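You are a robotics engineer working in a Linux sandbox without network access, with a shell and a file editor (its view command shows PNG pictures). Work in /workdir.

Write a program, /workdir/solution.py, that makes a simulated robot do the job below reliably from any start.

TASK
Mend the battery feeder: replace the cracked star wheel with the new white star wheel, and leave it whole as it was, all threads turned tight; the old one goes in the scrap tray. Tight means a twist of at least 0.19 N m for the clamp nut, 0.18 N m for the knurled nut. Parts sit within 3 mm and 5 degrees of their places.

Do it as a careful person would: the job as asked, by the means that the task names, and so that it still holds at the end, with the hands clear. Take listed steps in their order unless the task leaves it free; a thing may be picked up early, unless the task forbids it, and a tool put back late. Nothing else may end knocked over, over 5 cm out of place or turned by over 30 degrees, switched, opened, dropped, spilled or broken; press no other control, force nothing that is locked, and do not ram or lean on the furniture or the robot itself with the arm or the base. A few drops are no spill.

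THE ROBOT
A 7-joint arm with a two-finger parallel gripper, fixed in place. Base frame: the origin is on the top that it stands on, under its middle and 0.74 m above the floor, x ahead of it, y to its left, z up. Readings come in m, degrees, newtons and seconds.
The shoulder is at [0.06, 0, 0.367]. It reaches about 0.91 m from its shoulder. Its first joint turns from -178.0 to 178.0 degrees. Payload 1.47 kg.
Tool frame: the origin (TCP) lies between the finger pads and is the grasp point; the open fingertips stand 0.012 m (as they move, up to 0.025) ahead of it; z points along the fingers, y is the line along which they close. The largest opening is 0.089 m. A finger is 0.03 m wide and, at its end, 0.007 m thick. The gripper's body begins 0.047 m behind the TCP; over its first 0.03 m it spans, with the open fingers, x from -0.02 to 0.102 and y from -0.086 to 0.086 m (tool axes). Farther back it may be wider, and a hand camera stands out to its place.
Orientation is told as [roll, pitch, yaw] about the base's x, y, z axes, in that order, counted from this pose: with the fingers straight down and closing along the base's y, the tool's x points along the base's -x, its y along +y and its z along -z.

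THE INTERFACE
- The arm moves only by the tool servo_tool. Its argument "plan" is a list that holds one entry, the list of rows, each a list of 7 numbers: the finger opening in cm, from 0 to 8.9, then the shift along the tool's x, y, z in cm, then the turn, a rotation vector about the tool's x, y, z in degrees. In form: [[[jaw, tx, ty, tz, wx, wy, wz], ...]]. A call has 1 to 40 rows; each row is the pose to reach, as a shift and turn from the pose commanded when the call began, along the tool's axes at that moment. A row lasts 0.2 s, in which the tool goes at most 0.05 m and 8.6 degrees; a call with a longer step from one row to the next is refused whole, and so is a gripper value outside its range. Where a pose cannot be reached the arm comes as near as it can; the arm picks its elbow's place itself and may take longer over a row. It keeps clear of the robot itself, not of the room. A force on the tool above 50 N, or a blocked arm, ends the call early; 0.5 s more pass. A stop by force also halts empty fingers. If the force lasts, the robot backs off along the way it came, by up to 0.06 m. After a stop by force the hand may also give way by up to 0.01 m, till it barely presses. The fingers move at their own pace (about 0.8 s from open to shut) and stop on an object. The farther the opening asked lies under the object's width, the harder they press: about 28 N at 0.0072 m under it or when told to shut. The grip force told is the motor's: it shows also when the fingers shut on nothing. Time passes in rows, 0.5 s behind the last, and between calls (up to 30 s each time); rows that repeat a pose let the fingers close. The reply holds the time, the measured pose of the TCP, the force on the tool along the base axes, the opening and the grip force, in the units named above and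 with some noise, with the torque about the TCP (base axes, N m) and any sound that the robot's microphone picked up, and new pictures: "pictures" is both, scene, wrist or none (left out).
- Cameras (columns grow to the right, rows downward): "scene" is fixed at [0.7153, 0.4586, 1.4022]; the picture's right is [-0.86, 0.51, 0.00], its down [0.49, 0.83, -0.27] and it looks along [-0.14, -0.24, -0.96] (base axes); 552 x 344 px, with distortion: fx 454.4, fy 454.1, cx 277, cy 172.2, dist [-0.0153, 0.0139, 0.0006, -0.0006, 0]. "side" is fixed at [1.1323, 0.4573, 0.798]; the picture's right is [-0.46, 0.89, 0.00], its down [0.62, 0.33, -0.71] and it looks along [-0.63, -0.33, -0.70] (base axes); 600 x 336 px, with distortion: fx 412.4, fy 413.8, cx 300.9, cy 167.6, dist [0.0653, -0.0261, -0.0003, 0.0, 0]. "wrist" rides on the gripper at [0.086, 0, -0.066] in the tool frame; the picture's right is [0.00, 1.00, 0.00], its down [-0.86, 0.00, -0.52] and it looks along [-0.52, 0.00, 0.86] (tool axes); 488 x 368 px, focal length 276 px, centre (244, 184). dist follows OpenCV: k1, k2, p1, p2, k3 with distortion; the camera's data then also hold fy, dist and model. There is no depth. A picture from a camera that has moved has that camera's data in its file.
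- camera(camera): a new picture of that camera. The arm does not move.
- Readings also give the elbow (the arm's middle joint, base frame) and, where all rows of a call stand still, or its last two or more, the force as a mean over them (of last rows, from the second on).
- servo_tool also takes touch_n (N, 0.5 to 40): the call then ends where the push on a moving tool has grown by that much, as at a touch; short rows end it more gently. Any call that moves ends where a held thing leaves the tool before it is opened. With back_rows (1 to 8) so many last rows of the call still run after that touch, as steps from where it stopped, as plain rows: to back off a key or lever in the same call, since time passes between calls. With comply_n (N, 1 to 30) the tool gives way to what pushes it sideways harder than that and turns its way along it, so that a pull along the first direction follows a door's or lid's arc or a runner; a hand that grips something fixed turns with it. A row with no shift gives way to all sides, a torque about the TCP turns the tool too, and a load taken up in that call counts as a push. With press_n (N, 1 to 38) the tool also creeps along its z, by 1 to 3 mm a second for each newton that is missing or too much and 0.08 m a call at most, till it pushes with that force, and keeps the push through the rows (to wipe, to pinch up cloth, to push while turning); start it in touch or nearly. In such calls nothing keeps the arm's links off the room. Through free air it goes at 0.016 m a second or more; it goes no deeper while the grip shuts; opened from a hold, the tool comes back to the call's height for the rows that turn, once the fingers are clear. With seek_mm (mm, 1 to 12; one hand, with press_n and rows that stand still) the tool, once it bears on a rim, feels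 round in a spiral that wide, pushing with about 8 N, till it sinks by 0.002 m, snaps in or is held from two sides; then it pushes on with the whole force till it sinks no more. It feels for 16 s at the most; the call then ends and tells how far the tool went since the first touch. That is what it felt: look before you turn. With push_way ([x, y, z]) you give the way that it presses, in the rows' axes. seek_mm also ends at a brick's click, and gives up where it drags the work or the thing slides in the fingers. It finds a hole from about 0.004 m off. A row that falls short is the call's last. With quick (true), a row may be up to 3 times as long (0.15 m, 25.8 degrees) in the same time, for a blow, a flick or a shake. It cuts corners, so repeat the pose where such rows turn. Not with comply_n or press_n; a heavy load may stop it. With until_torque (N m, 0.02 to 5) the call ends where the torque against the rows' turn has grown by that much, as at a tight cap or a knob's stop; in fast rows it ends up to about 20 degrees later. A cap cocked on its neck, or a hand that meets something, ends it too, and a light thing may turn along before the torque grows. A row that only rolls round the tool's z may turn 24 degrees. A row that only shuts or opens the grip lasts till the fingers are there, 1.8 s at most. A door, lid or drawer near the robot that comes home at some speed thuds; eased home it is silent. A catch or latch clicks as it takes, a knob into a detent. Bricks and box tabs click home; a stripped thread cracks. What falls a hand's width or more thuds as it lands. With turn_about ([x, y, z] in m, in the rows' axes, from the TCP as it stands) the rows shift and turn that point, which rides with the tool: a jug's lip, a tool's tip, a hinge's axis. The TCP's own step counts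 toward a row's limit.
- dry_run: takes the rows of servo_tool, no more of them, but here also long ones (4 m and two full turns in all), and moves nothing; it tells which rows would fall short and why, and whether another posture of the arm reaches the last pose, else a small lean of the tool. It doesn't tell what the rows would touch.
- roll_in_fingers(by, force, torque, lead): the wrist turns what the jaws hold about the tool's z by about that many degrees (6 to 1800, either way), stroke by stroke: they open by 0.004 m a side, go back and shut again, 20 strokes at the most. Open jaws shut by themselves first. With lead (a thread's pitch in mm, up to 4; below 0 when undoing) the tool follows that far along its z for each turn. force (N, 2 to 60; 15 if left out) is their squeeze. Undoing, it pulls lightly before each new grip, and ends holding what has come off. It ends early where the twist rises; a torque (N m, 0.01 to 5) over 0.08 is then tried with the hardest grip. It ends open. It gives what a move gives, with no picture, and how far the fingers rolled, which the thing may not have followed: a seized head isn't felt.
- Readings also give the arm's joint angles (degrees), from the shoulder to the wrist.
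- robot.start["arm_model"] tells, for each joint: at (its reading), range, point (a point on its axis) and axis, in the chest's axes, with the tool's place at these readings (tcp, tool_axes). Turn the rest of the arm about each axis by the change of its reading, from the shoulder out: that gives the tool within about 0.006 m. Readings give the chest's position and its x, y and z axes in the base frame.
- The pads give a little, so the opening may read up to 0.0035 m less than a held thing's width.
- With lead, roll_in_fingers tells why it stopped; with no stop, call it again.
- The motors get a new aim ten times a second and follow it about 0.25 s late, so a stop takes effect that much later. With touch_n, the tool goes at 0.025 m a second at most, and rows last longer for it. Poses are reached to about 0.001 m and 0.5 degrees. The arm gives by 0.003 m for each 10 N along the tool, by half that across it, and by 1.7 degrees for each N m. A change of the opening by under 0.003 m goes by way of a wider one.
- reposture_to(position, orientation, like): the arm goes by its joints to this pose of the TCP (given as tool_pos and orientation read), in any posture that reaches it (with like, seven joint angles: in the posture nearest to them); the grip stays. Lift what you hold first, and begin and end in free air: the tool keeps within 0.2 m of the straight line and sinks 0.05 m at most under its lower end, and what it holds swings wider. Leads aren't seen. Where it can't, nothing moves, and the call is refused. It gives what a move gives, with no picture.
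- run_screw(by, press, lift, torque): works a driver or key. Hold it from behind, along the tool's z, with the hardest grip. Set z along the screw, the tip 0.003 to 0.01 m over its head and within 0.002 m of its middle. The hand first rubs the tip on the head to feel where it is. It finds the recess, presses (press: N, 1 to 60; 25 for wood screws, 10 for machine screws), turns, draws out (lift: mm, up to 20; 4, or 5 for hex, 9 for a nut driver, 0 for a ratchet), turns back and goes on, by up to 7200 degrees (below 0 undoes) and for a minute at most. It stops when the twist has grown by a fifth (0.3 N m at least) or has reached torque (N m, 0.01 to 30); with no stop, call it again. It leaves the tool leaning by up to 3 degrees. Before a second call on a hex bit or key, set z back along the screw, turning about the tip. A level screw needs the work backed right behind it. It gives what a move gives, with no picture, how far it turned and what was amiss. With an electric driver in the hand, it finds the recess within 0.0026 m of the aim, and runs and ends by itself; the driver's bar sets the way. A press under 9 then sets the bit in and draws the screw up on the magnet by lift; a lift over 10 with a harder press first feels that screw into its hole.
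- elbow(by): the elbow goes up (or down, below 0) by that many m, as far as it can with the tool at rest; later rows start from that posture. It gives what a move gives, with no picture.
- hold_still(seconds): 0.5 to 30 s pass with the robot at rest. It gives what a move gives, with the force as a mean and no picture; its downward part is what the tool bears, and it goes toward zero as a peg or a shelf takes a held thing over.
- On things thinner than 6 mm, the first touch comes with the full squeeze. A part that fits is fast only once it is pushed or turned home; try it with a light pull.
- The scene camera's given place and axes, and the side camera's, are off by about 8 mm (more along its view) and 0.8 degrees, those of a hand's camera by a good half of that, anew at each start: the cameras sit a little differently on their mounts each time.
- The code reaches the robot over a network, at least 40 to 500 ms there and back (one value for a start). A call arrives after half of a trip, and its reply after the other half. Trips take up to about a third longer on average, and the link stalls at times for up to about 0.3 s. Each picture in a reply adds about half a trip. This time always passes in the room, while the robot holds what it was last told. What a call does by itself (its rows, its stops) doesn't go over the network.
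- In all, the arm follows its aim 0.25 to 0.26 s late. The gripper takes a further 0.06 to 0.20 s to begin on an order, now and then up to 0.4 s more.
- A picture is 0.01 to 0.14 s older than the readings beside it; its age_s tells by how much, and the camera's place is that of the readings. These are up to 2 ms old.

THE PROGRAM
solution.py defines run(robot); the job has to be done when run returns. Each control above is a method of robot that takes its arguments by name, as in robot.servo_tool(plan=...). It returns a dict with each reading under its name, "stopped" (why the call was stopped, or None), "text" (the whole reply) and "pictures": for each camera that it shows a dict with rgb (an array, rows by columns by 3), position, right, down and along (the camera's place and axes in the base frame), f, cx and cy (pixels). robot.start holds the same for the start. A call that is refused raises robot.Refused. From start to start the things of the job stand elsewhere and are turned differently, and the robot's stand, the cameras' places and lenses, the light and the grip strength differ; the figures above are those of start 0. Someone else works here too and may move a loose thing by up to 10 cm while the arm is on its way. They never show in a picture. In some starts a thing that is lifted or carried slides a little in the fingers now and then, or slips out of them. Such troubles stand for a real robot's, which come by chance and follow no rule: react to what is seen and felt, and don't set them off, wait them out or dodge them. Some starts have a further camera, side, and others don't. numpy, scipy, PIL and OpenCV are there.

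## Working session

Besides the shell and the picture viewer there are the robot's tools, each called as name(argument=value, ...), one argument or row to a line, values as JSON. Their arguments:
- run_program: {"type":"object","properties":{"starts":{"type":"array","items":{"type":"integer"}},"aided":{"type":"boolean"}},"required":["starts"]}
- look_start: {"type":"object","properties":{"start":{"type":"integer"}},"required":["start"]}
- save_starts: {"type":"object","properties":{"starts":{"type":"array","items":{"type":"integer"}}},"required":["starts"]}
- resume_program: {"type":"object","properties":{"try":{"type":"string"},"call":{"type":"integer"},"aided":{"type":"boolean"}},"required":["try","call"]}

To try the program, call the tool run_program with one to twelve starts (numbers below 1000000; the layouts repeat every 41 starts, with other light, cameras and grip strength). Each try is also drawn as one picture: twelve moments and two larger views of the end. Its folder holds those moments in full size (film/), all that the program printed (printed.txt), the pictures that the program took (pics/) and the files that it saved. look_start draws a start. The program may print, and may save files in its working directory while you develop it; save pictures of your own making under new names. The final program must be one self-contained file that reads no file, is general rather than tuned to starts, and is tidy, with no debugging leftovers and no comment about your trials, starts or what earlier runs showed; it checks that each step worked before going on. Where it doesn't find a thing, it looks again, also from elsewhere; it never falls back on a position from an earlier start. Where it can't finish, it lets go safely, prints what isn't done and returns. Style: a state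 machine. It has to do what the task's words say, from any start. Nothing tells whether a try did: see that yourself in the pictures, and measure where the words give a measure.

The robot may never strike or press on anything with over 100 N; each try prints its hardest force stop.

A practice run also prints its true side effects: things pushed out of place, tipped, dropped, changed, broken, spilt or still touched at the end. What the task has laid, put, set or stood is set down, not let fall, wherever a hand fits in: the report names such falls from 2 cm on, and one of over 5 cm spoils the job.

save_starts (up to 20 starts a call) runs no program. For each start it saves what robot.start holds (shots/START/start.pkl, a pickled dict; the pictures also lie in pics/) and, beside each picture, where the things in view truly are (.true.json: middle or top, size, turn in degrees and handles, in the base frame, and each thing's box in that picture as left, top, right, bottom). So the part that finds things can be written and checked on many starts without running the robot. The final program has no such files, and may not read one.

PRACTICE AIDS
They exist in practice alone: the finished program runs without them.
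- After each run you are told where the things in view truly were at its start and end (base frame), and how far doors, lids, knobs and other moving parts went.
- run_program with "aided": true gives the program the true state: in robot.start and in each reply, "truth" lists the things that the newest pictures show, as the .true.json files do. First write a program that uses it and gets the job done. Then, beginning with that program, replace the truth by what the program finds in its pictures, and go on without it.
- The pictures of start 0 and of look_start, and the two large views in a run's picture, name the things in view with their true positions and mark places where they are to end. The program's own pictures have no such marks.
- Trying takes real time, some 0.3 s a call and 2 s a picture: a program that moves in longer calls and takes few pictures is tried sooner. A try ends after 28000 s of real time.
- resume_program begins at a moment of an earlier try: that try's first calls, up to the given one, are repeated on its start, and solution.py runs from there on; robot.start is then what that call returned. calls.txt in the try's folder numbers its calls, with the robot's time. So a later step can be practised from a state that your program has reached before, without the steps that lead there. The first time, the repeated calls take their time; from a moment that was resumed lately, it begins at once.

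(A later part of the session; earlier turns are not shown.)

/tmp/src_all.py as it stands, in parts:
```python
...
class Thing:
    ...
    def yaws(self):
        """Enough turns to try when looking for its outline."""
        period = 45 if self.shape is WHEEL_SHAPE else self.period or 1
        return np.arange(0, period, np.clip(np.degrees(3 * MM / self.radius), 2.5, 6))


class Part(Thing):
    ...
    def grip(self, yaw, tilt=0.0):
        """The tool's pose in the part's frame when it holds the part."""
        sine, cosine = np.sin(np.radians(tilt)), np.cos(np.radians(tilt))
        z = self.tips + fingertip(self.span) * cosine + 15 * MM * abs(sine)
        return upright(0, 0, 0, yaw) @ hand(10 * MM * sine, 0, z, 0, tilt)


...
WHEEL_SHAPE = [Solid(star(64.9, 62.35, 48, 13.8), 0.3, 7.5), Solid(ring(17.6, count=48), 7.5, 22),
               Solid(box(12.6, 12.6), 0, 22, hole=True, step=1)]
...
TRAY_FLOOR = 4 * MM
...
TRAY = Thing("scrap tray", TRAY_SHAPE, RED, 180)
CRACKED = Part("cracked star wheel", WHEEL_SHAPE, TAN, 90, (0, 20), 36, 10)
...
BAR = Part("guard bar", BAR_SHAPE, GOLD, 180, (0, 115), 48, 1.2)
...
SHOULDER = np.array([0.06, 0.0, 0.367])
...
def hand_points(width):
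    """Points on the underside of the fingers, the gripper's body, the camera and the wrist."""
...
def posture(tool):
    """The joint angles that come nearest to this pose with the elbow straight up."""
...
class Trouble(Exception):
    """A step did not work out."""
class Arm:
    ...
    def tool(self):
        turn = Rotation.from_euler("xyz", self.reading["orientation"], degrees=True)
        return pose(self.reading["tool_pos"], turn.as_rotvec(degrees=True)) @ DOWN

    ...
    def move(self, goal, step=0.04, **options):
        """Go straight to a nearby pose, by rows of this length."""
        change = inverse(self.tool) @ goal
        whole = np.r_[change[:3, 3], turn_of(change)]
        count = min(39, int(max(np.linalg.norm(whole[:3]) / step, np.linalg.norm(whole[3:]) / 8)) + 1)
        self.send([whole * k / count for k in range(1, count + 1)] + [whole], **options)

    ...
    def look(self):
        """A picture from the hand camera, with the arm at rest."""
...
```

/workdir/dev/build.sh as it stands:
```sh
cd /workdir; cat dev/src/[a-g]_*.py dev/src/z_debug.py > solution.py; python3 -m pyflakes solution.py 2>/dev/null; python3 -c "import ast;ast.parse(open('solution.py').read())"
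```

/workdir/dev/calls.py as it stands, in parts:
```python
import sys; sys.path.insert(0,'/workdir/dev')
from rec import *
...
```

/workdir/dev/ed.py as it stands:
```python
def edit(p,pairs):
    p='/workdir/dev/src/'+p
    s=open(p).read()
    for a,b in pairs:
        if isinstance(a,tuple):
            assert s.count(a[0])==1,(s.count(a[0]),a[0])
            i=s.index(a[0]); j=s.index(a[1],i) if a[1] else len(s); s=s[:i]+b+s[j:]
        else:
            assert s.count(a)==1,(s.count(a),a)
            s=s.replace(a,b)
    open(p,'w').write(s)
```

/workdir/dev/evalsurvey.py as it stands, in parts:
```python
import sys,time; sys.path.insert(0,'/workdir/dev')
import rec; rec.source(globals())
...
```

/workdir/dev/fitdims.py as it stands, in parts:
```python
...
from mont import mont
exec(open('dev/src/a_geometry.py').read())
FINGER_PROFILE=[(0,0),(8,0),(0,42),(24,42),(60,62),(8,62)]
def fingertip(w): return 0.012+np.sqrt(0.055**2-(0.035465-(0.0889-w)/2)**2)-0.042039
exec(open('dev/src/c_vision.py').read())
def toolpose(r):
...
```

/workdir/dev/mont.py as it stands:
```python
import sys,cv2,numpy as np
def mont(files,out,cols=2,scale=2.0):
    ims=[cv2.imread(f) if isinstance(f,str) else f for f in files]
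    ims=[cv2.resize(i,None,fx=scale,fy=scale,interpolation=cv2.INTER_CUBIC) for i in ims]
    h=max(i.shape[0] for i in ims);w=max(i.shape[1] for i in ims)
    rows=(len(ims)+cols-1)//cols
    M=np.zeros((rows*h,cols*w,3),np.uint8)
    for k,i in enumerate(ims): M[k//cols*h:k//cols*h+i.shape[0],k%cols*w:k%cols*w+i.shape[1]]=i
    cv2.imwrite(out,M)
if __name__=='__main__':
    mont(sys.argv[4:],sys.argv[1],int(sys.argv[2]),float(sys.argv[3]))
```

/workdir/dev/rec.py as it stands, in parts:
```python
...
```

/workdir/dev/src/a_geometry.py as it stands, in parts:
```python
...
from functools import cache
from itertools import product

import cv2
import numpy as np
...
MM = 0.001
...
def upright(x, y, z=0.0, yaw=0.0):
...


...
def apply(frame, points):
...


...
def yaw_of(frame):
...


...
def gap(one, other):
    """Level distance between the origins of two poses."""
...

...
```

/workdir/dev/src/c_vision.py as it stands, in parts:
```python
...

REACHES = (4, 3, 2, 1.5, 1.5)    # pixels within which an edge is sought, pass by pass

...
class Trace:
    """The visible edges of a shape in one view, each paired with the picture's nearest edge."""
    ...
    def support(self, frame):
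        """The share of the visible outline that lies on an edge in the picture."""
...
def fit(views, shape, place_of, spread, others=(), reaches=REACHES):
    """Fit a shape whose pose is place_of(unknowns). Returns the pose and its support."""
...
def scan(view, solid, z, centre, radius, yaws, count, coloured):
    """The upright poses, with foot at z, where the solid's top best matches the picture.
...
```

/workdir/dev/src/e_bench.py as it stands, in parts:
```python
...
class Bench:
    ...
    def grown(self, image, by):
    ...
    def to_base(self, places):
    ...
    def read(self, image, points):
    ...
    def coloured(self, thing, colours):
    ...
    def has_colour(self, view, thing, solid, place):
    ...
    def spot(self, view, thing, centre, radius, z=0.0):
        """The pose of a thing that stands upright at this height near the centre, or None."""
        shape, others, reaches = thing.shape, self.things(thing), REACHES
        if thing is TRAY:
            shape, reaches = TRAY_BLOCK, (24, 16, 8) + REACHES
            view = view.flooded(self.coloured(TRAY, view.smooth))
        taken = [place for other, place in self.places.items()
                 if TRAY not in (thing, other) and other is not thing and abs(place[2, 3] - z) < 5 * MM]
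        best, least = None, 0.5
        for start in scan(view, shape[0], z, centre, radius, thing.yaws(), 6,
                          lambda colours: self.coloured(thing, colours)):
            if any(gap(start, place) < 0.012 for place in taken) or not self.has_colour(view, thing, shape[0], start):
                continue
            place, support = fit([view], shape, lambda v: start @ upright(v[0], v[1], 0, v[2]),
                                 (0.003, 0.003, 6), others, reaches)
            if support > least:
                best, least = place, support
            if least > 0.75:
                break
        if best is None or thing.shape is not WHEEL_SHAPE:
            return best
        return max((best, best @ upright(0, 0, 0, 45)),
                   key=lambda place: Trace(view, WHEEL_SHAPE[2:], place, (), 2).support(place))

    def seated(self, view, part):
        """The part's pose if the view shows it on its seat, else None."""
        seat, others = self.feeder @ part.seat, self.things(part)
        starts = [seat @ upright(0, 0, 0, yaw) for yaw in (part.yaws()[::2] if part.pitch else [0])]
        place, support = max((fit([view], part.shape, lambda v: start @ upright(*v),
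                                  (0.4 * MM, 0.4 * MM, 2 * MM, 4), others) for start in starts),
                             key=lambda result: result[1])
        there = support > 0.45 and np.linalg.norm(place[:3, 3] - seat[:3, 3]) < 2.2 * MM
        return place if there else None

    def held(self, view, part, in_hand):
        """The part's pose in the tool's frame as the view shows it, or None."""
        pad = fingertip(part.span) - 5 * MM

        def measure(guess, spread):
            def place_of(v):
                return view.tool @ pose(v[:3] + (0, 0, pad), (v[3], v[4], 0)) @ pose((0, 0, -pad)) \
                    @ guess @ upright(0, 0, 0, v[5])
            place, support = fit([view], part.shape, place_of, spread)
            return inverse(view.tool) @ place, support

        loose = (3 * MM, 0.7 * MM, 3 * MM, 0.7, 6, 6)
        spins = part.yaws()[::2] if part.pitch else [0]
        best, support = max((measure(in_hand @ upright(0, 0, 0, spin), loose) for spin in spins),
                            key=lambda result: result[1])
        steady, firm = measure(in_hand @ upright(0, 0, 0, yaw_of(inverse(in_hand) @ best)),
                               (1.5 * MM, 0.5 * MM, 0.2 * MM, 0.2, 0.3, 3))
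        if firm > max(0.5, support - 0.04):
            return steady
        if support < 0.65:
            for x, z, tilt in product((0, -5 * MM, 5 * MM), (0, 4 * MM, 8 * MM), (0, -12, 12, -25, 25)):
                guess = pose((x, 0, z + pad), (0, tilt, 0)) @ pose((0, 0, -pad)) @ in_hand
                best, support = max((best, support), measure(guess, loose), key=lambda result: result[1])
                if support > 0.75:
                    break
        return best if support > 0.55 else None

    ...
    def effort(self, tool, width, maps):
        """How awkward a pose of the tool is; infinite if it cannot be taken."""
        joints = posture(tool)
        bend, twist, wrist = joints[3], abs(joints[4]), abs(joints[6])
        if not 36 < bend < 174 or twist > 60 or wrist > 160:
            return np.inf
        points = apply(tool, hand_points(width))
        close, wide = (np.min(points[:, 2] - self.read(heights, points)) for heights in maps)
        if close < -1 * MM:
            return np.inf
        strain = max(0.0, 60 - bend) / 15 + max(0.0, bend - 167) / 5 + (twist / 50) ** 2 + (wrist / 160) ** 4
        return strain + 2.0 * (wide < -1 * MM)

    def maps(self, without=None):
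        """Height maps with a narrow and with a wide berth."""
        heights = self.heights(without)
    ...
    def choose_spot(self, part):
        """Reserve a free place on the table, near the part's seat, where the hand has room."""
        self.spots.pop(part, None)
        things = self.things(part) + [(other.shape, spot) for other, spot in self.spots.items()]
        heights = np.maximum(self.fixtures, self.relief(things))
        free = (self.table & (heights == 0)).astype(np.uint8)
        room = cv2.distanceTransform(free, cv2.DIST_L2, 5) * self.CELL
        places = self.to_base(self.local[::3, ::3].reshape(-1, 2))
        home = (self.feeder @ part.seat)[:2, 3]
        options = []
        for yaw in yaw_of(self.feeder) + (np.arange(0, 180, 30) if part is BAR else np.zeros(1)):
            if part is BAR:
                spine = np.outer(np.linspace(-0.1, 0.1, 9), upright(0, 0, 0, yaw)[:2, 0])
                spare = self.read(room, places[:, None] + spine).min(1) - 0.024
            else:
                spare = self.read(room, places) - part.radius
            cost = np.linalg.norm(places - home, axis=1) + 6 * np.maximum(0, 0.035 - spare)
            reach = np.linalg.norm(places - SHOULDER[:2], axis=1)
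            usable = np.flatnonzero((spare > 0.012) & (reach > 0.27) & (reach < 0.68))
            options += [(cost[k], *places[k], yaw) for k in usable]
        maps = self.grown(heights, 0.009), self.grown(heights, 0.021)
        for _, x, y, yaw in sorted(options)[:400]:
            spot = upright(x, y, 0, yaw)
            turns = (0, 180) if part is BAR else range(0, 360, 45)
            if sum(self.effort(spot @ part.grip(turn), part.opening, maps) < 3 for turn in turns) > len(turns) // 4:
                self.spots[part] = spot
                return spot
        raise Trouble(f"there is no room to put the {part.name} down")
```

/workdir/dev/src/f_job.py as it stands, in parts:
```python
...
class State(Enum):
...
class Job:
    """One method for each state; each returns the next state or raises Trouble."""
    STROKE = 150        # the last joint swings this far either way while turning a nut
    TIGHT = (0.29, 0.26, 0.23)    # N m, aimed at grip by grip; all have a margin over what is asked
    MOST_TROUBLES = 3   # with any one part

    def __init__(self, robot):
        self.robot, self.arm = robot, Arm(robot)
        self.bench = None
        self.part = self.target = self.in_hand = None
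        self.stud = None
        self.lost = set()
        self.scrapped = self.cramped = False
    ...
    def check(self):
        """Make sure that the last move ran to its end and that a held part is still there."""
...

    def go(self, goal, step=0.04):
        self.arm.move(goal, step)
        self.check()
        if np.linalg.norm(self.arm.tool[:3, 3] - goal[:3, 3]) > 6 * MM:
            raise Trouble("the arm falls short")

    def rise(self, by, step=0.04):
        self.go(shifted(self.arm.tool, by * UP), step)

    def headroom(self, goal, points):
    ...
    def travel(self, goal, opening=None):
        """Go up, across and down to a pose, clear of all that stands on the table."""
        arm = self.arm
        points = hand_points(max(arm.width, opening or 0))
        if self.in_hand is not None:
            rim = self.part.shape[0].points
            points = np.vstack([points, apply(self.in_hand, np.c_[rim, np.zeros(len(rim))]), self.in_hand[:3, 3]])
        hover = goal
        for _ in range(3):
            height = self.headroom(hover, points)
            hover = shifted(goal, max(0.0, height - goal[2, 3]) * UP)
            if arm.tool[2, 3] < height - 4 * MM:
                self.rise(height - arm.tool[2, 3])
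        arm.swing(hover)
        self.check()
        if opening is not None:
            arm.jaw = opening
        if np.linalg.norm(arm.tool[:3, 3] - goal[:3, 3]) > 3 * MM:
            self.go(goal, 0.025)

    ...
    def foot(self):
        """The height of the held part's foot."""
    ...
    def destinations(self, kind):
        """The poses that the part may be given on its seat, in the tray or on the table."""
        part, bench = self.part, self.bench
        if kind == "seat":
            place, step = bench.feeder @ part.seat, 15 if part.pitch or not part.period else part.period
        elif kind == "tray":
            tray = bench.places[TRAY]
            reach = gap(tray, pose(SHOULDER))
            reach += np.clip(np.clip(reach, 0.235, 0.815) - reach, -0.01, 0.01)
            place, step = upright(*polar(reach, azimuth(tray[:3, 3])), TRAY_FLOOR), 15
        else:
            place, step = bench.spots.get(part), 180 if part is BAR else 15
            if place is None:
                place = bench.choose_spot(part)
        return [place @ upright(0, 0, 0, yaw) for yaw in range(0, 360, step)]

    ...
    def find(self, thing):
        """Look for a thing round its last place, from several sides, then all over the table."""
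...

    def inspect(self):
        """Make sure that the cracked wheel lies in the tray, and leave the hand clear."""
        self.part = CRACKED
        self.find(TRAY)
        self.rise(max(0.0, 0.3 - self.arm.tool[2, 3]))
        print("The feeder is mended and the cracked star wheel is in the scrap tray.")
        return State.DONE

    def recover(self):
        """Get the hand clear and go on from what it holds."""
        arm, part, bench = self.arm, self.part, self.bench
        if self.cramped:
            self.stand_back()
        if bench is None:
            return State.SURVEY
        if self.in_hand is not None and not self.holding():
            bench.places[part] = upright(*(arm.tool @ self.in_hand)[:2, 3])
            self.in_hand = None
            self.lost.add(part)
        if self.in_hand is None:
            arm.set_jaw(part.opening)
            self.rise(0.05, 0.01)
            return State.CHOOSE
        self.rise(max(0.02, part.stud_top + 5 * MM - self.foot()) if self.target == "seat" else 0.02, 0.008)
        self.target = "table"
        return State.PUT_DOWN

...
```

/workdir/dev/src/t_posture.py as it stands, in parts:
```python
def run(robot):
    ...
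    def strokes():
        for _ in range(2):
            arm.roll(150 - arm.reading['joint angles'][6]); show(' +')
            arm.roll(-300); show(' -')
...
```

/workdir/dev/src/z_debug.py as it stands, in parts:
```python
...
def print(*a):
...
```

View /workdir/v/m.png

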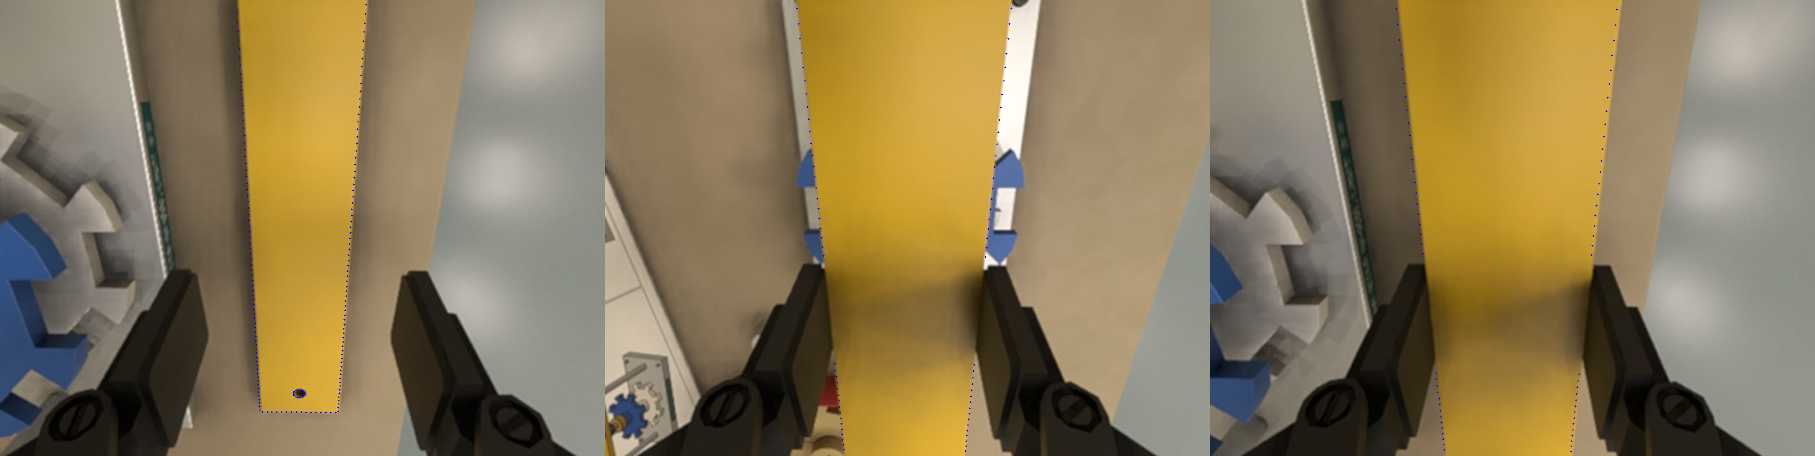

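```bash
cd /workdir && cat > /tmp/e.py <<'EOF'
import sys; sys.path.insert(0,'/workdir/dev')
from ed import edit
edit('e_bench.py',[
(('        best, least = None, 0.5\n','    def seated'),'''
        def measure(start):
            return fit([view], shape, lambda v: start @ upright(v[0], v[1], 0, v[2]), (0.003, 0.003, 6),
                       others, reaches)

        best, least = None, 0.5
        for start in scan(view, shape[0], z, centre, radius, thing.yaws(), 6,
                          lambda colours: self.coloured(thing, colours)):
            if least > 0.75 or any(gap(start, place) < 0.012 for place in taken):
                continue
            if self.has_colour(view, thing, shape[0], start):
                best, least = max((best, least), measure(start), key=SUPPORT)
        if best is None:
            return None
        if thing is BAR:
            return max((measure(best @ upright(x * MM, 0)) for x in range(-15, 16, 3)), key=SUPPORT)[0]
        if shape is WHEEL_SHAPE:
            return max((best, best @ upright(0, 0, 0, 45)),
                       key=lambda place: Trace(view, WHEEL_SHAPE[2:], place, (), 2).support(place))
        return best

'''),
('''for start in starts),
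                             key=lambda result: result[1])''','''for start in starts),
                             key=SUPPORT)'''),
('''for spin in spins),
                            key=lambda result: result[1])''','''for spin in spins), key=SUPPORT)'''),
('measure(guess, loose), key=lambda result: result[1])','measure(guess, loose), key=SUPPORT)'),
(('        places = self.to_base(self.local[::3, ::3]',None),'''        places = self.to_base(self.local[::3, ::3].reshape(-1, 2))
        stretch = np.abs(np.linalg.norm(places - SHOULDER[:2], axis=1) - 0.475)
        way = np.linalg.norm(places - (self.feeder @ part.seat)[:2, 3], axis=1)
        options = []
        for yaw in yaw_of(self.feeder) + (np.arange(0, 180, 30) if part is BAR else np.zeros(1)):
            if part is BAR:
                spine = np.outer(np.linspace(-0.1, 0.1, 9), upright(0, 0, 0, yaw)[:2, 0])
                spare = self.read(room, places[:, None] + spine).min(1) - 0.024
            else:
                spare = self.read(room, places) - part.radius
            cost = way + 6 * np.maximum(0, 0.035 - spare) + 3 * np.maximum(0, stretch - 0.2)
            options += [(cost[k], *places[k], yaw) for k in np.flatnonzero((spare > 0.012) & (stretch < 0.26))]
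        maps = self.grown(heights, 0.009), self.grown(heights, 0.021)
        grips = [part.grip(turn) for turn in range(0, 360, 180 if part is BAR else 45)]
        best, least = None, np.inf
        for cost, x, y, yaw in sorted(options):
            if cost >= least:
                break
            spot = upright(x, y, 0, yaw)
            share = np.mean([self.effort(spot @ grip, part.opening, maps) < 3 for grip in grips])
            cost += 0.4 * max(0.0, 0.375 - share)
            if share and cost < least:
                best, least = spot, cost
        if best is None:
            raise Trouble(f"there is no room to put the {part.name} down")
        self.spots[part] = best
'''),
('''        joints = posture(tool)
        bend, twist, wrist = joints[3], abs(joints[4]), abs(joints[6])
        if not 36 < bend < 174 or twist > 60 or wrist > 160:
            return np.inf
        points = apply(tool, hand_points(width))
        close, wide = (np.min(points[:, 2] - self.read(heights, points)) for heights in maps)
        if close < -1 * MM:
            return np.inf
''','''        points = apply(tool, hand_points(width))
        close, wide = (np.min(points[:, 2] - self.read(heights, points)) for heights in maps)
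        if close < -1 * MM:
            return np.inf
        joints = posture(tool)
        bend, twist, wrist = joints[3], abs(joints[4]), abs(joints[6])
        if not 36 < bend < 174 or twist > 60 or wrist > 160:
            return np.inf
''')])
edit('c_vision.py',[('REACHES = (4','SUPPORT = itemgetter(1)          # of what fit returns\nREACHES = (4')])
edit('a_geometry.py',[('from itertools import product\n','from itertools import product\nfrom operator import itemgetter\n')])
edit('f_job.py',[
(('    def go(self','    def rise'),'''    def go(self, goal, step=0.04):
        for _ in range(2):
            self.arm.move(goal, step)
            self.check()
            if np.linalg.norm(self.arm.tool[:3, 3] - goal[:3, 3]) < 5 * MM:
                return
        raise Trouble("the arm falls short")

'''),
('''            place, step = bench.spots.get(part), 180 if part is BAR else 15
            if place is None:
                place = bench.choose_spot(part)
''','''            if part not in bench.spots:
                bench.choose_spot(part)
            place, step = bench.spots[part], 180 if part is BAR else 15
'''),
('for _ in range(3):\n            if self.foot() < seat','for _ in range(2):\n            if self.foot() < seat'),
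(('    def inspect','    def recover'),'''    def inspect(self):
        """Make sure that the cracked wheel is still in the tray, and leave the hand clear."""
        bench = self.bench
        self.part = CRACKED
        self.find(TRAY)
        tray = bench.places[TRAY]
        if bench.spot(self.arm.look(), CRACKED, tray[:2, 3], 0.04, TRAY_FLOOR) is None:
            self.scrapped = False
            self.lost.add(CRACKED)
            raise Trouble("the cracked star wheel does not show in the tray")
        self.rise(max(0.0, 0.3 - self.arm.tool[2, 3]))
        print("The feeder is mended and the cracked star wheel is in the scrap tray.")
        return State.DONE

'''),
('MOST_TROUBLES = 3','MOST_TROUBLES = 5'),
])
EOF
python3 /tmp/e.py; time timeout 500 python3 -u dev/evalsurvey.py 017_start24 017_start5 017_start20
```

```text
real	0m31.314s
user	0m30.223s
sys	0m0.942s
```

View /workdir/v/m.png

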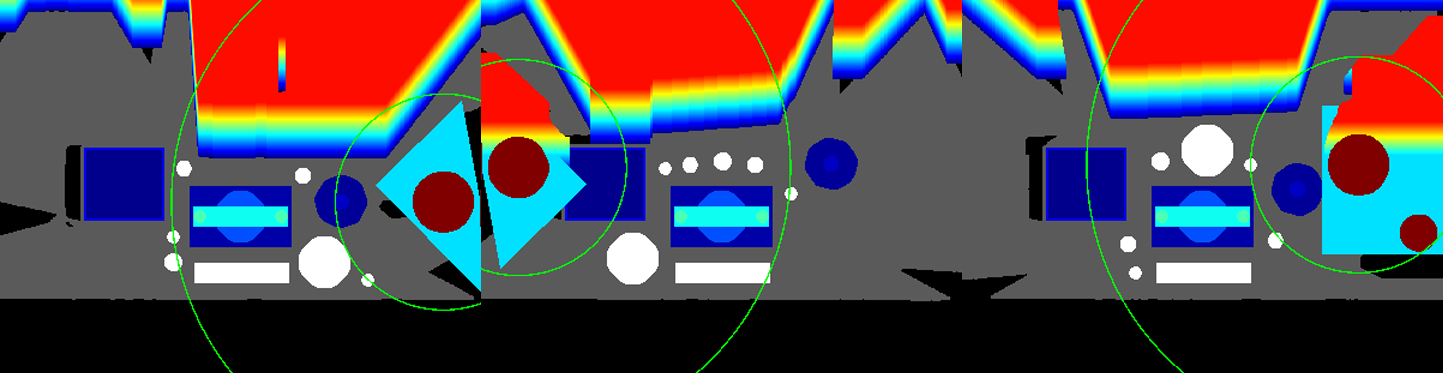

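```bash
cd /workdir && sh dev/build.sh
```

```text
(no output)
```

run_program(
  starts=[24,38,2,6,7,10,12,13,15,16,17,19],
  aided=true,
)

```text
start 24: the program ran to its end; ended at 588 s after 276 calls; force stops 0; side effects: feeder low is still touched; picture: runs/018_start24/film.png
truly, at the start (base frame, m): star wheel middle [0.242, -0.182, 0.011], turned -118.0 degrees; star wheel middle [0.446, -0.332, 0.069], turned 135.0 degrees; clamp disc middle [0.446, -0.332, 0.085], turned 135.0 degrees; guard bar middle [0.446, -0.332, 0.12], turned 135.0 degrees; clamp nut middle [0.446, -0.332, 0.102], turned 135.0 degrees; knurled nut middle [0.518, -0.404, 0.134], turned 135.0 degrees; knurled nut middle [0.373, -0.26, 0.134], turned 135.0 degrees; cracked star wheel middle [0.446, -0.332, 0.031], turned 135.0 degrees; scrap tray top [0.594, -0.594, 0.004], turned 135.0 degrees; leaflet middle [0.187, -0.411, 0.133], turned 135.0 degrees
truly, at the end (base frame, m): star wheel middle [0.264, -0.194, 0.134], turned -179.0 degrees; spacer ring middle [0.262, -0.295, 0.008], turned -103.0 degrees; star wheel middle [0.378, -0.103, 0.011], turned 165.0 degrees; clamp disc middle [0.646, -0.371, 0.005], turned 150.0 degrees; guard bar middle [0.544, -0.231, 0.005], turned 135.0 degrees; clamp nut middle [0.461, -0.518, 0.011], turned 161.0 degrees; knurled nut middle [0.602, -0.415, 0.01], turned -87.0 degrees; knurled nut middle [0.334, 0.005, 0.01], turned -19.0 degrees; cracked star wheel middle [0.596, -0.595, 0.015], turned -4.0 degrees; scrap tray top [0.594, -0.594, 0.004], turned 135.0 degrees; leaflet middle [0.187, -0.411, 0.133], turned 135.0 degrees
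[243] Trouble: the fingers did not get the white star wheel.
[259] Trouble: it found no way there; nothing moved.
[269] Trouble: there is no room to put the white star wheel down.
[270] Trouble: there is no room to put the white star wheel down.
[271] Trouble: there is no room to put the white star wheel down.
[272] Trouble: there is no room to put the white star wheel down.
[272] giving up

start 38: the program ran to its end; ended at 966 s after 464 calls; force stops 0; side effects: none; picture: runs/018_start38/film.png
truly, at the start (base frame, m): star wheel middle [0.229, 0.383, 0.011], turned -154.0 degrees; star wheel middle [0.191, 0.587, 0.069], turned -135.0 degrees; clamp disc middle [0.191, 0.587, 0.085], turned -135.0 degrees; guard bar middle [0.191, 0.587, 0.12], turned -135.0 degrees; knurled nut middle [0.263, 0.659, 0.134], turned -135.0 degrees; knurled nut middle [0.119, 0.515, 0.134], turned -135.0 degrees; cracked star wheel middle [0.191, 0.587, 0.031], turned -135.0 degrees; scrap tray top [0.452, 0.736, 0.004], turned -135.0 degrees; leaflet middle [0.433, 0.294, 0.133], turned -135.0 degrees
truly, at the end (base frame, m): star wheel middle [0.191, 0.587, 0.031], turned -135.0 degrees; star wheel middle [0.191, 0.587, 0.069], turned -135.0 degrees; clamp disc middle [0.19, 0.587, 0.085], turned -105.0 degrees; guard bar middle [0.191, 0.587, 0.12], turned -135.0 degrees; knurled nut middle [0.263, 0.659, 0.134], turned 147.0 degrees; knurled nut middle [-0.194, 0.243, 0.013], turned 101.0 degrees; cracked star wheel middle [0.449, 0.728, 0.015], turned -162.0 degrees; scrap tray top [0.452, 0.736, 0.004], turned -135.0 degrees; scrap tray middle [0.452, 0.736, 0.018], turned -135.0 degrees
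[51] Trouble: the right knurled nut has left the fingers.
[451] Trouble: the hand has no room to grip the right knurled nut.
[453] Trouble: the hand has no room to grip the right knurled nut.
[455] Trouble: the hand has no room to grip the right knurled nut.
[458] Trouble: the arm falls short.
[461] Trouble: the arm falls short.
[461] giving up

start 2: the program ran to its end; ended at 459 s after 231 calls; force stops 6, the hardest at 61 N; side effects: none; picture: runs/018_start2/film.png
truly, at the start (base frame, m): star wheel middle [0.242, 0.177, 0.011], turned -168.0 degrees; star wheel middle [0.55, 0.28, 0.069], turned 180.0 degrees; clamp disc middle [0.55, 0.28, 0.085], turned 180.0 degrees; guard bar middle [0.55, 0.28, 0.12], turned 180.0 degrees; knurled nut middle [0.652, 0.28, 0.134], turned 180.0 degrees; knurled nut middle [0.448, 0.28, 0.134], turned 180.0 degrees; cracked star wheel middle [0.55, 0.28, 0.031], turned 180.0 degrees; scrap tray top [0.84, 0.2, 0.004], turned 180.0 degrees; leaflet middle [0.437, -0.038, 0.133], turned 177.0 degrees
truly, at the end (base frame, m): star wheel middle [0.242, 0.177, 0.011], turned -168.0 degrees; spacer ring middle [0.467, 0.152, 0.008], turned -180.0 degrees; star wheel middle [0.322, 0.322, 0.011], turned -150.0 degrees; clamp disc middle [0.547, 0.142, 0.005], turned 165.0 degrees; guard bar middle [0.549, 0.42, 0.005], turned -180.0 degrees; clamp nut middle [0.627, 0.15, 0.011], turned -159.0 degrees; knurled nut middle [0.691, 0.162, 0.01], turned -66.0 degrees; knurled nut middle [0.377, 0.215, 0.01], turned -67.0 degrees; cracked star wheel middle [0.55, 0.28, 0.031], turned -180.0 degrees; scrap tray top [0.84, 0.2, 0.004], turned 180.0 degrees; scrap tray middle [0.84, 0.2, 0.018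], turned 180.0 degrees; leaflet middle [0.437, -0.038, 0.133], turned 177.0 degrees
[218] Trouble: the arm was stopped: stopped in row 12: the force on the tool passed its limit at 56 N (the readings are from after the stop); the commanded pose is now the measured one.
[220] Trouble: the arm was stopped: stopped in row 2: the force on the tool passed its limit at 51 N (the readings are from after the stop); the commanded pose is now the measured one.
[222] Trouble: the arm was stopped: stopped in row 2: the force on the tool passed its limit at 61 N (the readings are from after the stop); the commanded pose is now the measured one.
[224] Trouble: the arm was stopped: stopped in row 2: the force on the tool passed its limit at 53 N (the readings are from after the stop); the commanded pose is now the measured one.
[226] Trouble: the arm was stopped: stopped in row 2: the force on the tool passed its limit at 55 N (the readings are from after the stop); the commanded pose is now the measured one.
[228] Trouble: the arm was stopped: stopped in row 2: the force on the tool passed its limit at 52 N (the readings are from after the stop); the commanded pose is now the measured one.
[228] giving up

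start 6: the program ran to its end; ended at 1027 s after 502 calls; force stops 0; side effects: none; picture: runs/018_start6/film.png
truly, at the start (base frame, m): star wheel middle [0.025, 0.398, 0.011], turned -116.0 degrees; star wheel middle [0.191, 0.587, 0.069], turned -135.0 degrees; clamp disc middle [0.191, 0.587, 0.085], turned -135.0 degrees; guard bar middle [0.191, 0.587, 0.12], turned -135.0 degrees; knurled nut middle [0.263, 0.659, 0.134], turned -135.0 degrees; knurled nut middle [0.119, 0.515, 0.134], turned -135.0 degrees; cracked star wheel middle [0.191, 0.587, 0.031], turned -135.0 degrees; scrap tray top [0.452, 0.736, 0.004], turned -135.0 degrees; leaflet middle [0.381, 0.269, 0.133], turned -144.0 degrees
truly, at the end (base frame, m): star wheel middle [0.191, 0.587, 0.031], turned -135.0 degrees; star wheel middle [0.191, 0.587, 0.069], turned -135.0 degrees; clamp disc middle [0.19, 0.588, 0.085], turned -135.0 degrees; guard bar middle [0.19, 0.588, 0.12], turned -135.0 degrees; knurled nut middle [0.263, 0.659, 0.134], turned 176.0 degrees; knurled nut middle [0.119, 0.515, 0.134], turned 111.0 degrees; cracked star wheel middle [0.448, 0.728, 0.015], turned -165.0 degrees; scrap tray top [0.452, 0.736, 0.004], turned -135.0 degrees; leaflet middle [0.381, 0.269, 0.133], turned -144.0 degrees; scrap tray middle [0.452, 0.736, 0.018], turned -135.0 degrees
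[239] Trouble: the fingers did not get the white star wheel.
[502] The feeder is mended and the cracked star wheel is in the scrap tray.

start 7: the program ran to its end; ended at 1075 s after 523 calls; force stops 0; side effects: none; picture: runs/018_start7/film.png
truly, at the start (base frame, m): star wheel middle [0.376, 0.077, 0.011], turned -128.0 degrees; star wheel middle [0.55, 0.23, 0.069], turned 180.0 degrees; clamp disc middle [0.55, 0.23, 0.085], turned 180.0 degrees; guard bar middle [0.55, 0.23, 0.12], turned 180.0 degrees; knurled nut middle [0.652, 0.23, 0.134], turned 180.0 degrees; knurled nut middle [0.448, 0.23, 0.134], turned 180.0 degrees; cracked star wheel middle [0.55, 0.23, 0.031], turned 180.0 degrees; scrap tray top [0.84, 0.15, 0.004], turned 180.0 degrees; leaflet middle [0.556, -0.147, 0.133], turned 179.0 degrees
truly, at the end (base frame, m): star wheel middle [0.55, 0.23, 0.031], turned -90.0 degrees; star wheel middle [0.55, 0.23, 0.069], turned -180.0 degrees; clamp disc middle [0.55, 0.23, 0.085], turned 177.0 degrees; guard bar middle [0.55, 0.23, 0.12], turned -180.0 degrees; clamp nut middle [0.55, 0.23, 0.102], turned 136.0 degrees; knurled nut middle [0.652, 0.23, 0.134], turned 118.0 degrees; knurled nut middle [0.448, 0.23, 0.134], turned 101.0 degrees; cracked star wheel middle [0.841, 0.147, 0.015], turned 165.0 degrees; scrap tray top [0.84, 0.15, 0.004], turned 180.0 degrees; leaflet middle [0.556, -0.147, 0.133], turned 179.0 degrees; scrap tray middle [0.84, 0.15, 0.018], turned 180.0 degrees
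[239] Trouble: the fingers did not get the white star wheel.
[317] Trouble: the clamp disc has left the fingers.
[523] The feeder is mended and the cracked star wheel is in the scrap tray.

start 10: the program ran to its end; ended at 1155 s after 515 calls; force stops 0; side effects: none; picture: runs/018_start10/film.png
truly, at the start (base frame, m): star wheel middle [0.28, 0.201, 0.011], turned -152.0 degrees; star wheel middle [0.5, 0.13, 0.069], turned 180.0 degrees; clamp disc middle [0.5, 0.13, 0.085], turned 180.0 degrees; guard bar middle [0.5, 0.13, 0.12], turned 180.0 degrees; clamp nut middle [0.5, 0.13, 0.102], turned 180.0 degrees; knurled nut middle [0.602, 0.13, 0.134], turned -180.0 degrees; knurled nut middle [0.398, 0.13, 0.134], turned 180.0 degrees; cracked star wheel middle [0.5, 0.13, 0.031], turned 180.0 degrees; scrap tray top [0.79, 0.05, 0.004], turned -180.0 degrees; leaflet middle [0.387, -0.166, 0.133], turned -170.0 degrees
truly, at the end (base frame, m): star wheel middle [0.5, 0.13, 0.031], turned 180.0 degrees; star wheel middle [0.5, 0.13, 0.069], turned -180.0 degrees; clamp disc middle [0.501, 0.13, 0.085], turned -134.0 degrees; guard bar middle [0.5, 0.13, 0.12], turned -180.0 degrees; clamp nut middle [0.5, 0.13, 0.102], turned 108.0 degrees; knurled nut middle [0.602, 0.13, 0.134], turned 50.0 degrees; knurled nut middle [0.398, 0.13, 0.134], turned 35.0 degrees; cracked star wheel middle [0.793, 0.051, 0.015], turned 165.0 degrees; scrap tray top [0.79, 0.05, 0.004], turned -180.0 degrees; scrap tray middle [0.79, 0.05, 0.018], turned -180.0 degrees; leaflet middle [0.387, -0.166, 0.133], turned -170.0 degrees
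[288] Trouble: the blue star wheel has left the fingers.
[515] The feeder is mended and the cracked star wheel is in the scrap tray.

start 12: the program ran to its end; ended at 994 s after 516 calls; force stops 0; side effects: none; picture: runs/018_start12/film.png
truly, at the start (base frame, m): star wheel middle [0.307, 0.362, 0.011], turned 135.0 degrees; star wheel middle [0.55, 0.28, 0.069], turned 180.0 degrees; clamp disc middle [0.55, 0.28, 0.085], turned 180.0 degrees; guard bar middle [0.55, 0.28, 0.12], turned 180.0 degrees; knurled nut middle [0.652, 0.28, 0.134], turned 180.0 degrees; knurled nut middle [0.448, 0.28, 0.134], turned 180.0 degrees; cracked star wheel middle [0.55, 0.28, 0.031], turned 180.0 degrees; scrap tray top [0.84, 0.2, 0.004], turned 180.0 degrees; leaflet middle [0.406, 0.027, 0.133], turned -165.0 degrees
truly, at the end (base frame, m): star wheel middle [0.55, 0.28, 0.031], turned 90.0 degrees; star wheel middle [0.55, 0.28, 0.069], turned 180.0 degrees; clamp disc middle [0.55, 0.279, 0.085], turned -179.0 degrees; guard bar middle [0.551, 0.28, 0.12], turned -180.0 degrees; clamp nut middle [0.55, 0.28, 0.102], turned 136.0 degrees; knurled nut middle [0.652, 0.28, 0.134], turned 11.0 degrees; knurled nut middle [0.448, 0.28, 0.134], turned 71.0 degrees; cracked star wheel middle [0.843, 0.2, 0.015], turned 150.0 degrees; scrap tray top [0.84, 0.2, 0.004], turned 180.0 degrees; scrap tray middle [0.84, 0.2, 0.018], turned 180.0 degrees; leaflet middle [0.408, 0.027, 0.133], turned -164.0 degrees
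[208] Trouble: something is in the way of the spacer.
[516] The feeder is mended and the cracked star wheel is in the scrap tray.

start 13: the program ran to its end; ended at 948 s after 500 calls; force stops 0; side effects: none; picture: runs/018_start13/film.png
truly, at the start (base frame, m): star wheel middle [0.076, 0.319, 0.011], turned -130.0 degrees; star wheel middle [0.191, 0.516, 0.069], turned -135.0 degrees; clamp disc middle [0.191, 0.516, 0.085], turned -135.0 degrees; guard bar middle [0.191, 0.516, 0.12], turned -135.0 degrees; knurled nut middle [0.263, 0.588, 0.134], turned -135.0 degrees; knurled nut middle [0.119, 0.444, 0.134], turned -135.0 degrees; cracked star wheel middle [0.191, 0.516, 0.031], turned -135.0 degrees; scrap tray top [0.452, 0.665, 0.004], turned -135.0 degrees; leaflet middle [0.441, 0.262, 0.133], turned -136.0 degrees
truly, at the end (base frame, m): star wheel middle [0.191, 0.516, 0.031], turned -135.0 degrees; star wheel middle [0.191, 0.516, 0.069], turned -135.0 degrees; clamp disc middle [0.19, 0.517, 0.085], turned -141.0 degrees; guard bar middle [0.191, 0.517, 0.12], turned -135.0 degrees; knurled nut middle [0.263, 0.588, 0.134], turned 161.0 degrees; knurled nut middle [0.119, 0.444, 0.134], turned 134.0 degrees; cracked star wheel middle [0.455, 0.666, 0.015], turned -150.0 degrees; scrap tray top [0.452, 0.665, 0.004], turned -135.0 degrees; scrap tray middle [0.452, 0.665, 0.018], turned -135.0 degrees; leaflet middle [0.441, 0.262, 0.133], turned -136.0 degrees
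[142] Trouble: it found no way there; nothing moved.
[499] The feeder is mended and the cracked star wheel is in the scrap tray.

start 15: the program ran to its end; ended at 969 s after 494 calls; force stops 0; side effects: none; picture: runs/018_start15/film.png
truly, at the start (base frame, m): star wheel middle [0.284, 0.12, 0.011], turned -51.0 degrees; star wheel middle [0.55, 0.18, 0.069], turned 180.0 degrees; clamp disc middle [0.55, 0.18, 0.085], turned 180.0 degrees; guard bar middle [0.55, 0.18, 0.12], turned 180.0 degrees; clamp nut middle [0.55, 0.18, 0.102], turned 180.0 degrees; knurled nut middle [0.652, 0.18, 0.134], turned 180.0 degrees; knurled nut middle [0.448, 0.18, 0.134], turned 180.0 degrees; cracked star wheel middle [0.55, 0.18, 0.031], turned 180.0 degrees; scrap tray top [0.84, 0.1, 0.004], turned 180.0 degrees
truly, at the end (base frame, m): star wheel middle [0.55, 0.18, 0.031], turned -90.0 degrees; star wheel middle [0.55, 0.18, 0.069], turned 180.0 degrees; clamp disc middle [0.549, 0.18, 0.085], turned 175.0 degrees; guard bar middle [0.551, 0.18, 0.12], turned 180.0 degrees; clamp nut middle [0.55, 0.18, 0.102], turned 121.0 degrees; knurled nut middle [0.652, 0.18, 0.134], turned 99.0 degrees; knurled nut middle [0.448, 0.18, 0.134], turned 88.0 degrees; cracked star wheel middle [0.842, 0.098, 0.015], turned 165.0 degrees; scrap tray top [0.84, 0.1, 0.004], turned 180.0 degrees; scrap tray middle [0.84, 0.1, 0.018], turned 180.0 degrees; leaflet middle [0.521, -0.144, 0.133], turned -174.0 degrees
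[494] The feeder is mended and the cracked star wheel is in the scrap tray.

start 16: the program ran to its end; ended at 1035 s after 491 calls; force stops 0; side effects: none; picture: runs/018_start16/film.png
truly, at the start (base frame, m): star wheel middle [0.012, 0.455, 0.011], turned 25.0 degrees; star wheel middle [0.226, 0.552, 0.069], turned -135.0 degrees; clamp disc middle [0.226, 0.552, 0.085], turned -135.0 degrees; guard bar middle [0.226, 0.552, 0.12], turned -135.0 degrees; knurled nut middle [0.298, 0.624, 0.134], turned -135.0 degrees; knurled nut middle [0.154, 0.479, 0.134], turned -135.0 degrees; cracked star wheel middle [0.226, 0.552, 0.031], turned -135.0 degrees; scrap tray top [0.488, 0.7, 0.004], turned -135.0 degrees; leaflet middle [0.452, 0.241, 0.133], turned -136.0 degrees
truly, at the end (base frame, m): star wheel middle [0.226, 0.552, 0.031], turned 45.0 degrees; star wheel middle [0.227, 0.552, 0.069], turned -135.0 degrees; clamp disc middle [0.227, 0.552, 0.085], turned -134.0 degrees; guard bar middle [0.226, 0.552, 0.12], turned -135.0 degrees; knurled nut middle [0.298, 0.624, 0.134], turned 146.0 degrees; knurled nut middle [0.154, 0.479, 0.134], turned 132.0 degrees; cracked star wheel middle [0.486, 0.698, 0.015], turned -15.0 degrees; scrap tray top [0.488, 0.7, 0.004], turned -135.0 degrees; scrap tray middle [0.488, 0.7, 0.018], turned -135.0 degrees; leaflet middle [0.452, 0.241, 0.133], turned -136.0 degrees
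[491] The feeder is mended and the cracked star wheel is in the scrap tray.

start 17: the program ran to its end; ended at 996 s after 488 calls; force stops 0; side effects: none; picture: runs/018_start17/film.png
truly, at the start (base frame, m): star wheel middle [0.08, 0.376, 0.011], turned -126.0 degrees; star wheel middle [0.261, 0.516, 0.069], turned -135.0 degrees; clamp disc middle [0.261, 0.516, 0.085], turned -135.0 degrees; guard bar middle [0.261, 0.516, 0.12], turned -135.0 degrees; knurled nut middle [0.334, 0.588, 0.134], turned -135.0 degrees; knurled nut middle [0.189, 0.444, 0.134], turned -135.0 degrees; cracked star wheel middle [0.261, 0.516, 0.031], turned -135.0 degrees; scrap tray top [0.523, 0.665, 0.004], turned -135.0 degrees; leaflet middle [0.415, 0.247, 0.133], turned -147.0 degrees
truly, at the end (base frame, m): star wheel middle [0.262, 0.516, 0.031], turned -135.0 degrees; star wheel middle [0.262, 0.517, 0.069], turned -135.0 degrees; clamp disc middle [0.262, 0.517, 0.085], turned -135.0 degrees; guard bar middle [0.262, 0.517, 0.12], turned -135.0 degrees; knurled nut middle [0.334, 0.588, 0.134], turned 50.0 degrees; knurled nut middle [0.189, 0.444, 0.134], turned 132.0 degrees; cracked star wheel middle [0.525, 0.665, 0.015], turned -15.0 degrees; scrap tray top [0.523, 0.665, 0.004], turned -135.0 degrees; leaflet middle [0.415, 0.247, 0.133], turned -147.0 degrees; scrap tray middle [0.523, 0.665, 0.018], turned -135.0 degrees
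[488] The feeder is mended and the cracked star wheel is in the scrap tray.

start 19: the program ran to its end; ended at 936 s after 490 calls; force stops 0; side effects: none; picture: runs/018_start19/film.png
truly, at the start (base frame, m): star wheel middle [0.255, 0.275, 0.011], turned 34.0 degrees; star wheel middle [0.45, 0.28, 0.069], turned 180.0 degrees; clamp disc middle [0.45, 0.28, 0.085], turned 180.0 degrees; guard bar middle [0.45, 0.28, 0.12], turned 180.0 degrees; knurled nut middle [0.552, 0.28, 0.134], turned 180.0 degrees; knurled nut middle [0.348, 0.28, 0.134], turned 180.0 degrees; cracked star wheel middle [0.45, 0.28, 0.031], turned 180.0 degrees; scrap tray top [0.74, 0.2, 0.004], turned 180.0 degrees
truly, at the end (base frame, m): star wheel middle [0.45, 0.28, 0.031], turned 0.0 degrees; star wheel middle [0.45, 0.28, 0.069], turned -180.0 degrees; clamp disc middle [0.45, 0.28, 0.085], turned -180.0 degrees; guard bar middle [0.451, 0.28, 0.12], turned 180.0 degrees; knurled nut middle [0.552, 0.28, 0.134], turned 111.0 degrees; knurled nut middle [0.348, 0.28, 0.134], turned 103.0 degrees; cracked star wheel middle [0.741, 0.2, 0.015], turned 166.0 degrees; scrap tray top [0.74, 0.2, 0.004], turned 180.0 degrees; scrap tray middle [0.74, 0.2, 0.018], turned 180.0 degrees; leaflet middle [0.422, -0.062, 0.133], turned -177.0 degrees
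[490] The feeder is mended and the cracked star wheel is in the scrap tray.
```

```bash
cd /workdir; grep -n -A12 "PICK_UP cracked" runs/018_start2/trace.txt | head -16 | cut -c1-190; python3 dev/calls.py 018_start2 212 222 | cut -c1-260; ls runs/018_start2/pics | tail -8
```

```text
62:[208 428s] PICK_UP cracked star wheel tray
63-[211 437s]   seated cracked star wheel [-0.0, -0.0, 0.3] y-0.2 l0.0 sup 0.80
64-[218 447s]   stop: stopped in row 12: the force on the tool passed its limit at [0.5462, 0.2758, 0.109] [1.8, 1.4, 0.2] -0.03
65-[218 447s] PRINT Trouble: the arm was stopped: stopped in row 12: the force on the tool passed its limit at 56 N (the readings are from after the stop); the commanded pose is now the meas
66-[218 447s] RECOVER cracked star wheel tray
67-[220 450s]   stop: stopped in row 2: the force on the tool passed its limit at  [0.5464, 0.2758, 0.1096] [-1.6, -0.2, 0.3] 0.04
68-[220 450s] PRINT Trouble: the arm was stopped: stopped in row 2: the force on the tool passed its limit at 51 N (the readings are from after the stop); the commanded pose is now the measu
69-[220 450s] RECOVER cracked star wheel tray
70-[222 452s]   stop: stopped in row 2: the force on the tool passed its limit at  [0.5465, 0.275, 0.1115] [-0.9, 0.0, -2.0] 0.01
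71-[222 452s] PRINT Trouble: the arm was stopped: stopped in row 2: the force on the tool passed its limit at 61 N (the readings are from after the stop); the commanded pose is now the measu
72-[222 452s] RECOVER cracked star wheel tray
73-[224 454s]   stop: stopped in row 2: the force on the tool passed its limit at  [0.5461, 0.2753, 0.1126] [-0.4, 3.0, -4.5] -0.08
74-[224 454s] PRINT Trouble: the arm was stopped: stopped in row 2: the force on the tool passed its limit at 53 N (the readings are from after the stop); the commanded pose is now the measu
212 3 [5.0, -1.8, 0.0, 2.8, -0.2, 0.2, 0.2] 438.3 [0.5467, 0.2759, 0.0854] [-0.1, 31.8, -135.1] [-0.2, -0.5, 0.2] 0.0498 [10, 38, 13, 130, -21, -16, -5] 0.57 
213 6 [5.0, -1.2, -0.0, 1.9, -0.2, 0.2, 0.1] 440.1 [0.5456, 0.2762, 0.0623] [0.0, 32.3, -135.3] [-0.2, -0.4, 0.2] 0.0498 [12, 42, 10, 128, -20, -20, -6] 0.55 
214 2 [5.0, -0.2, 0.1, 0.3, 0.0, -0.3, -0.0] 441.1 [0.547, 0.2756, 0.0585] [0.0, 32.3, -135.3] [-0.4, -0.3, 0.2] 0.0498 [12, 42, 10, 128, -20, -20, -6] 0.55 
215 2 [5.0, -0.0, -0.1, -0.0, 0.0, -0.3, -0.0] 442.1 [0.5459, 0.2768, 0.0587] [0.3, 31.8, -135.2] [0.1, -0.2, 0.3] 0.0498 [13, 42, 10, 128, -19, -20, -6] 0.55 
216 2 [5.0, -0.0, 0.1, 0.0, 0.3, 0.2, 0.1] 443.1 [0.5469, 0.2759, 0.0581] [-0.3, 31.6, -135.4] [-0.1, 0.0, 0.2] 0.0498 [12, 42, 11, 128, -20, -19, -6] 0.55 
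217 1 [0.0, 0.0, 0.0, 0.0, 0.0, 0.0, 0.0] 444.3 [0.5464, 0.2763, 0.058] [-0.5, 32.1, -135.5] [-0.6, 0.2, -0.4] 0.0361 [12, 43, 11, 128, -20, -20, -6] 0.55 
218 12 [0.0, 4.4, -0.1, -6.9, -0.0, -0.0, -0.0] 447.2 [0.5462, 0.2758, 0.109] [-1.0, 31.1, -135.7] [1.8, 1.4, 0.2] 0.0074 [5, 34, 18, 131, -22, -12, -4] 0.58 stops so far: 1, the hardest at 56 N stopped in row 12: the force on the tool passed its limit at 56 N
219 4 [0.0, 1.0, -0.0, -1.7, 0.0, -0.0, -0.0] 448.6 [0.5463, 0.2758, 0.1091] [-1.2, 30.6, -135.8] [19.2, 13.2, -34.6] 0.0079 [4, 34, 19, 130, -23, -11, -4] 0.58 stops so far: 1, the hardest at 56 N
220 4 [0.0, 1.0, -0.0, -1.7, -0.1, 0.5, -0.1] 449.5 [0.5464, 0.2758, 0.1096] [-1.1, 30.4, -135.7] [-1.6, -0.2, 0.3] 0.0072 [4, 34, 18, 130, -23, -10, -4] 0.58 stops so far: 2, the hardest at 56 N stopped in row 2: the force on the tool passed its limit at 51 N
221 4 [0.0, 1.0, -0.0, -1.7, 0.0, 0.0, -0.0] 450.9 [0.5465, 0.2759, 0.1097] [-1.1, 29.9, -135.7] [16.9, 11.2, -39.3] 0.0072 [4, 34, 19, 130, -23, -10, -4] 0.58 stops so far: 2, the hardest at 56 N
222 4 [0.0, 1.0, -0.0, -1.7, 0.0, 0.5, -0.0] 451.9 [0.5465, 0.275, 0.1115] [-2.4, 29.4, -136.1] [-0.9, 0.0, -2.0] 0.0075 [0, 34, 22, 130, -24, -8, -4] 0.59 stops so far: 3, the hardest at 61 N stopped in row 2: the force on the tool passed its limit at 61 N (t
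249_wrist.json
249_wrist.png
268_scene.json
268_scene.png
269_wrist.json
269_wrist.png
270_side.json
270_side.png
```

```bash
cd /workdir && python3 dev/mont.py v/m.png 3 1.2 runs/018_start2/pics/249_wrist.png runs/018_start2/pics/269_wrist.png runs/018_start2/pics/270_side.png
```

```text
(no output)
```

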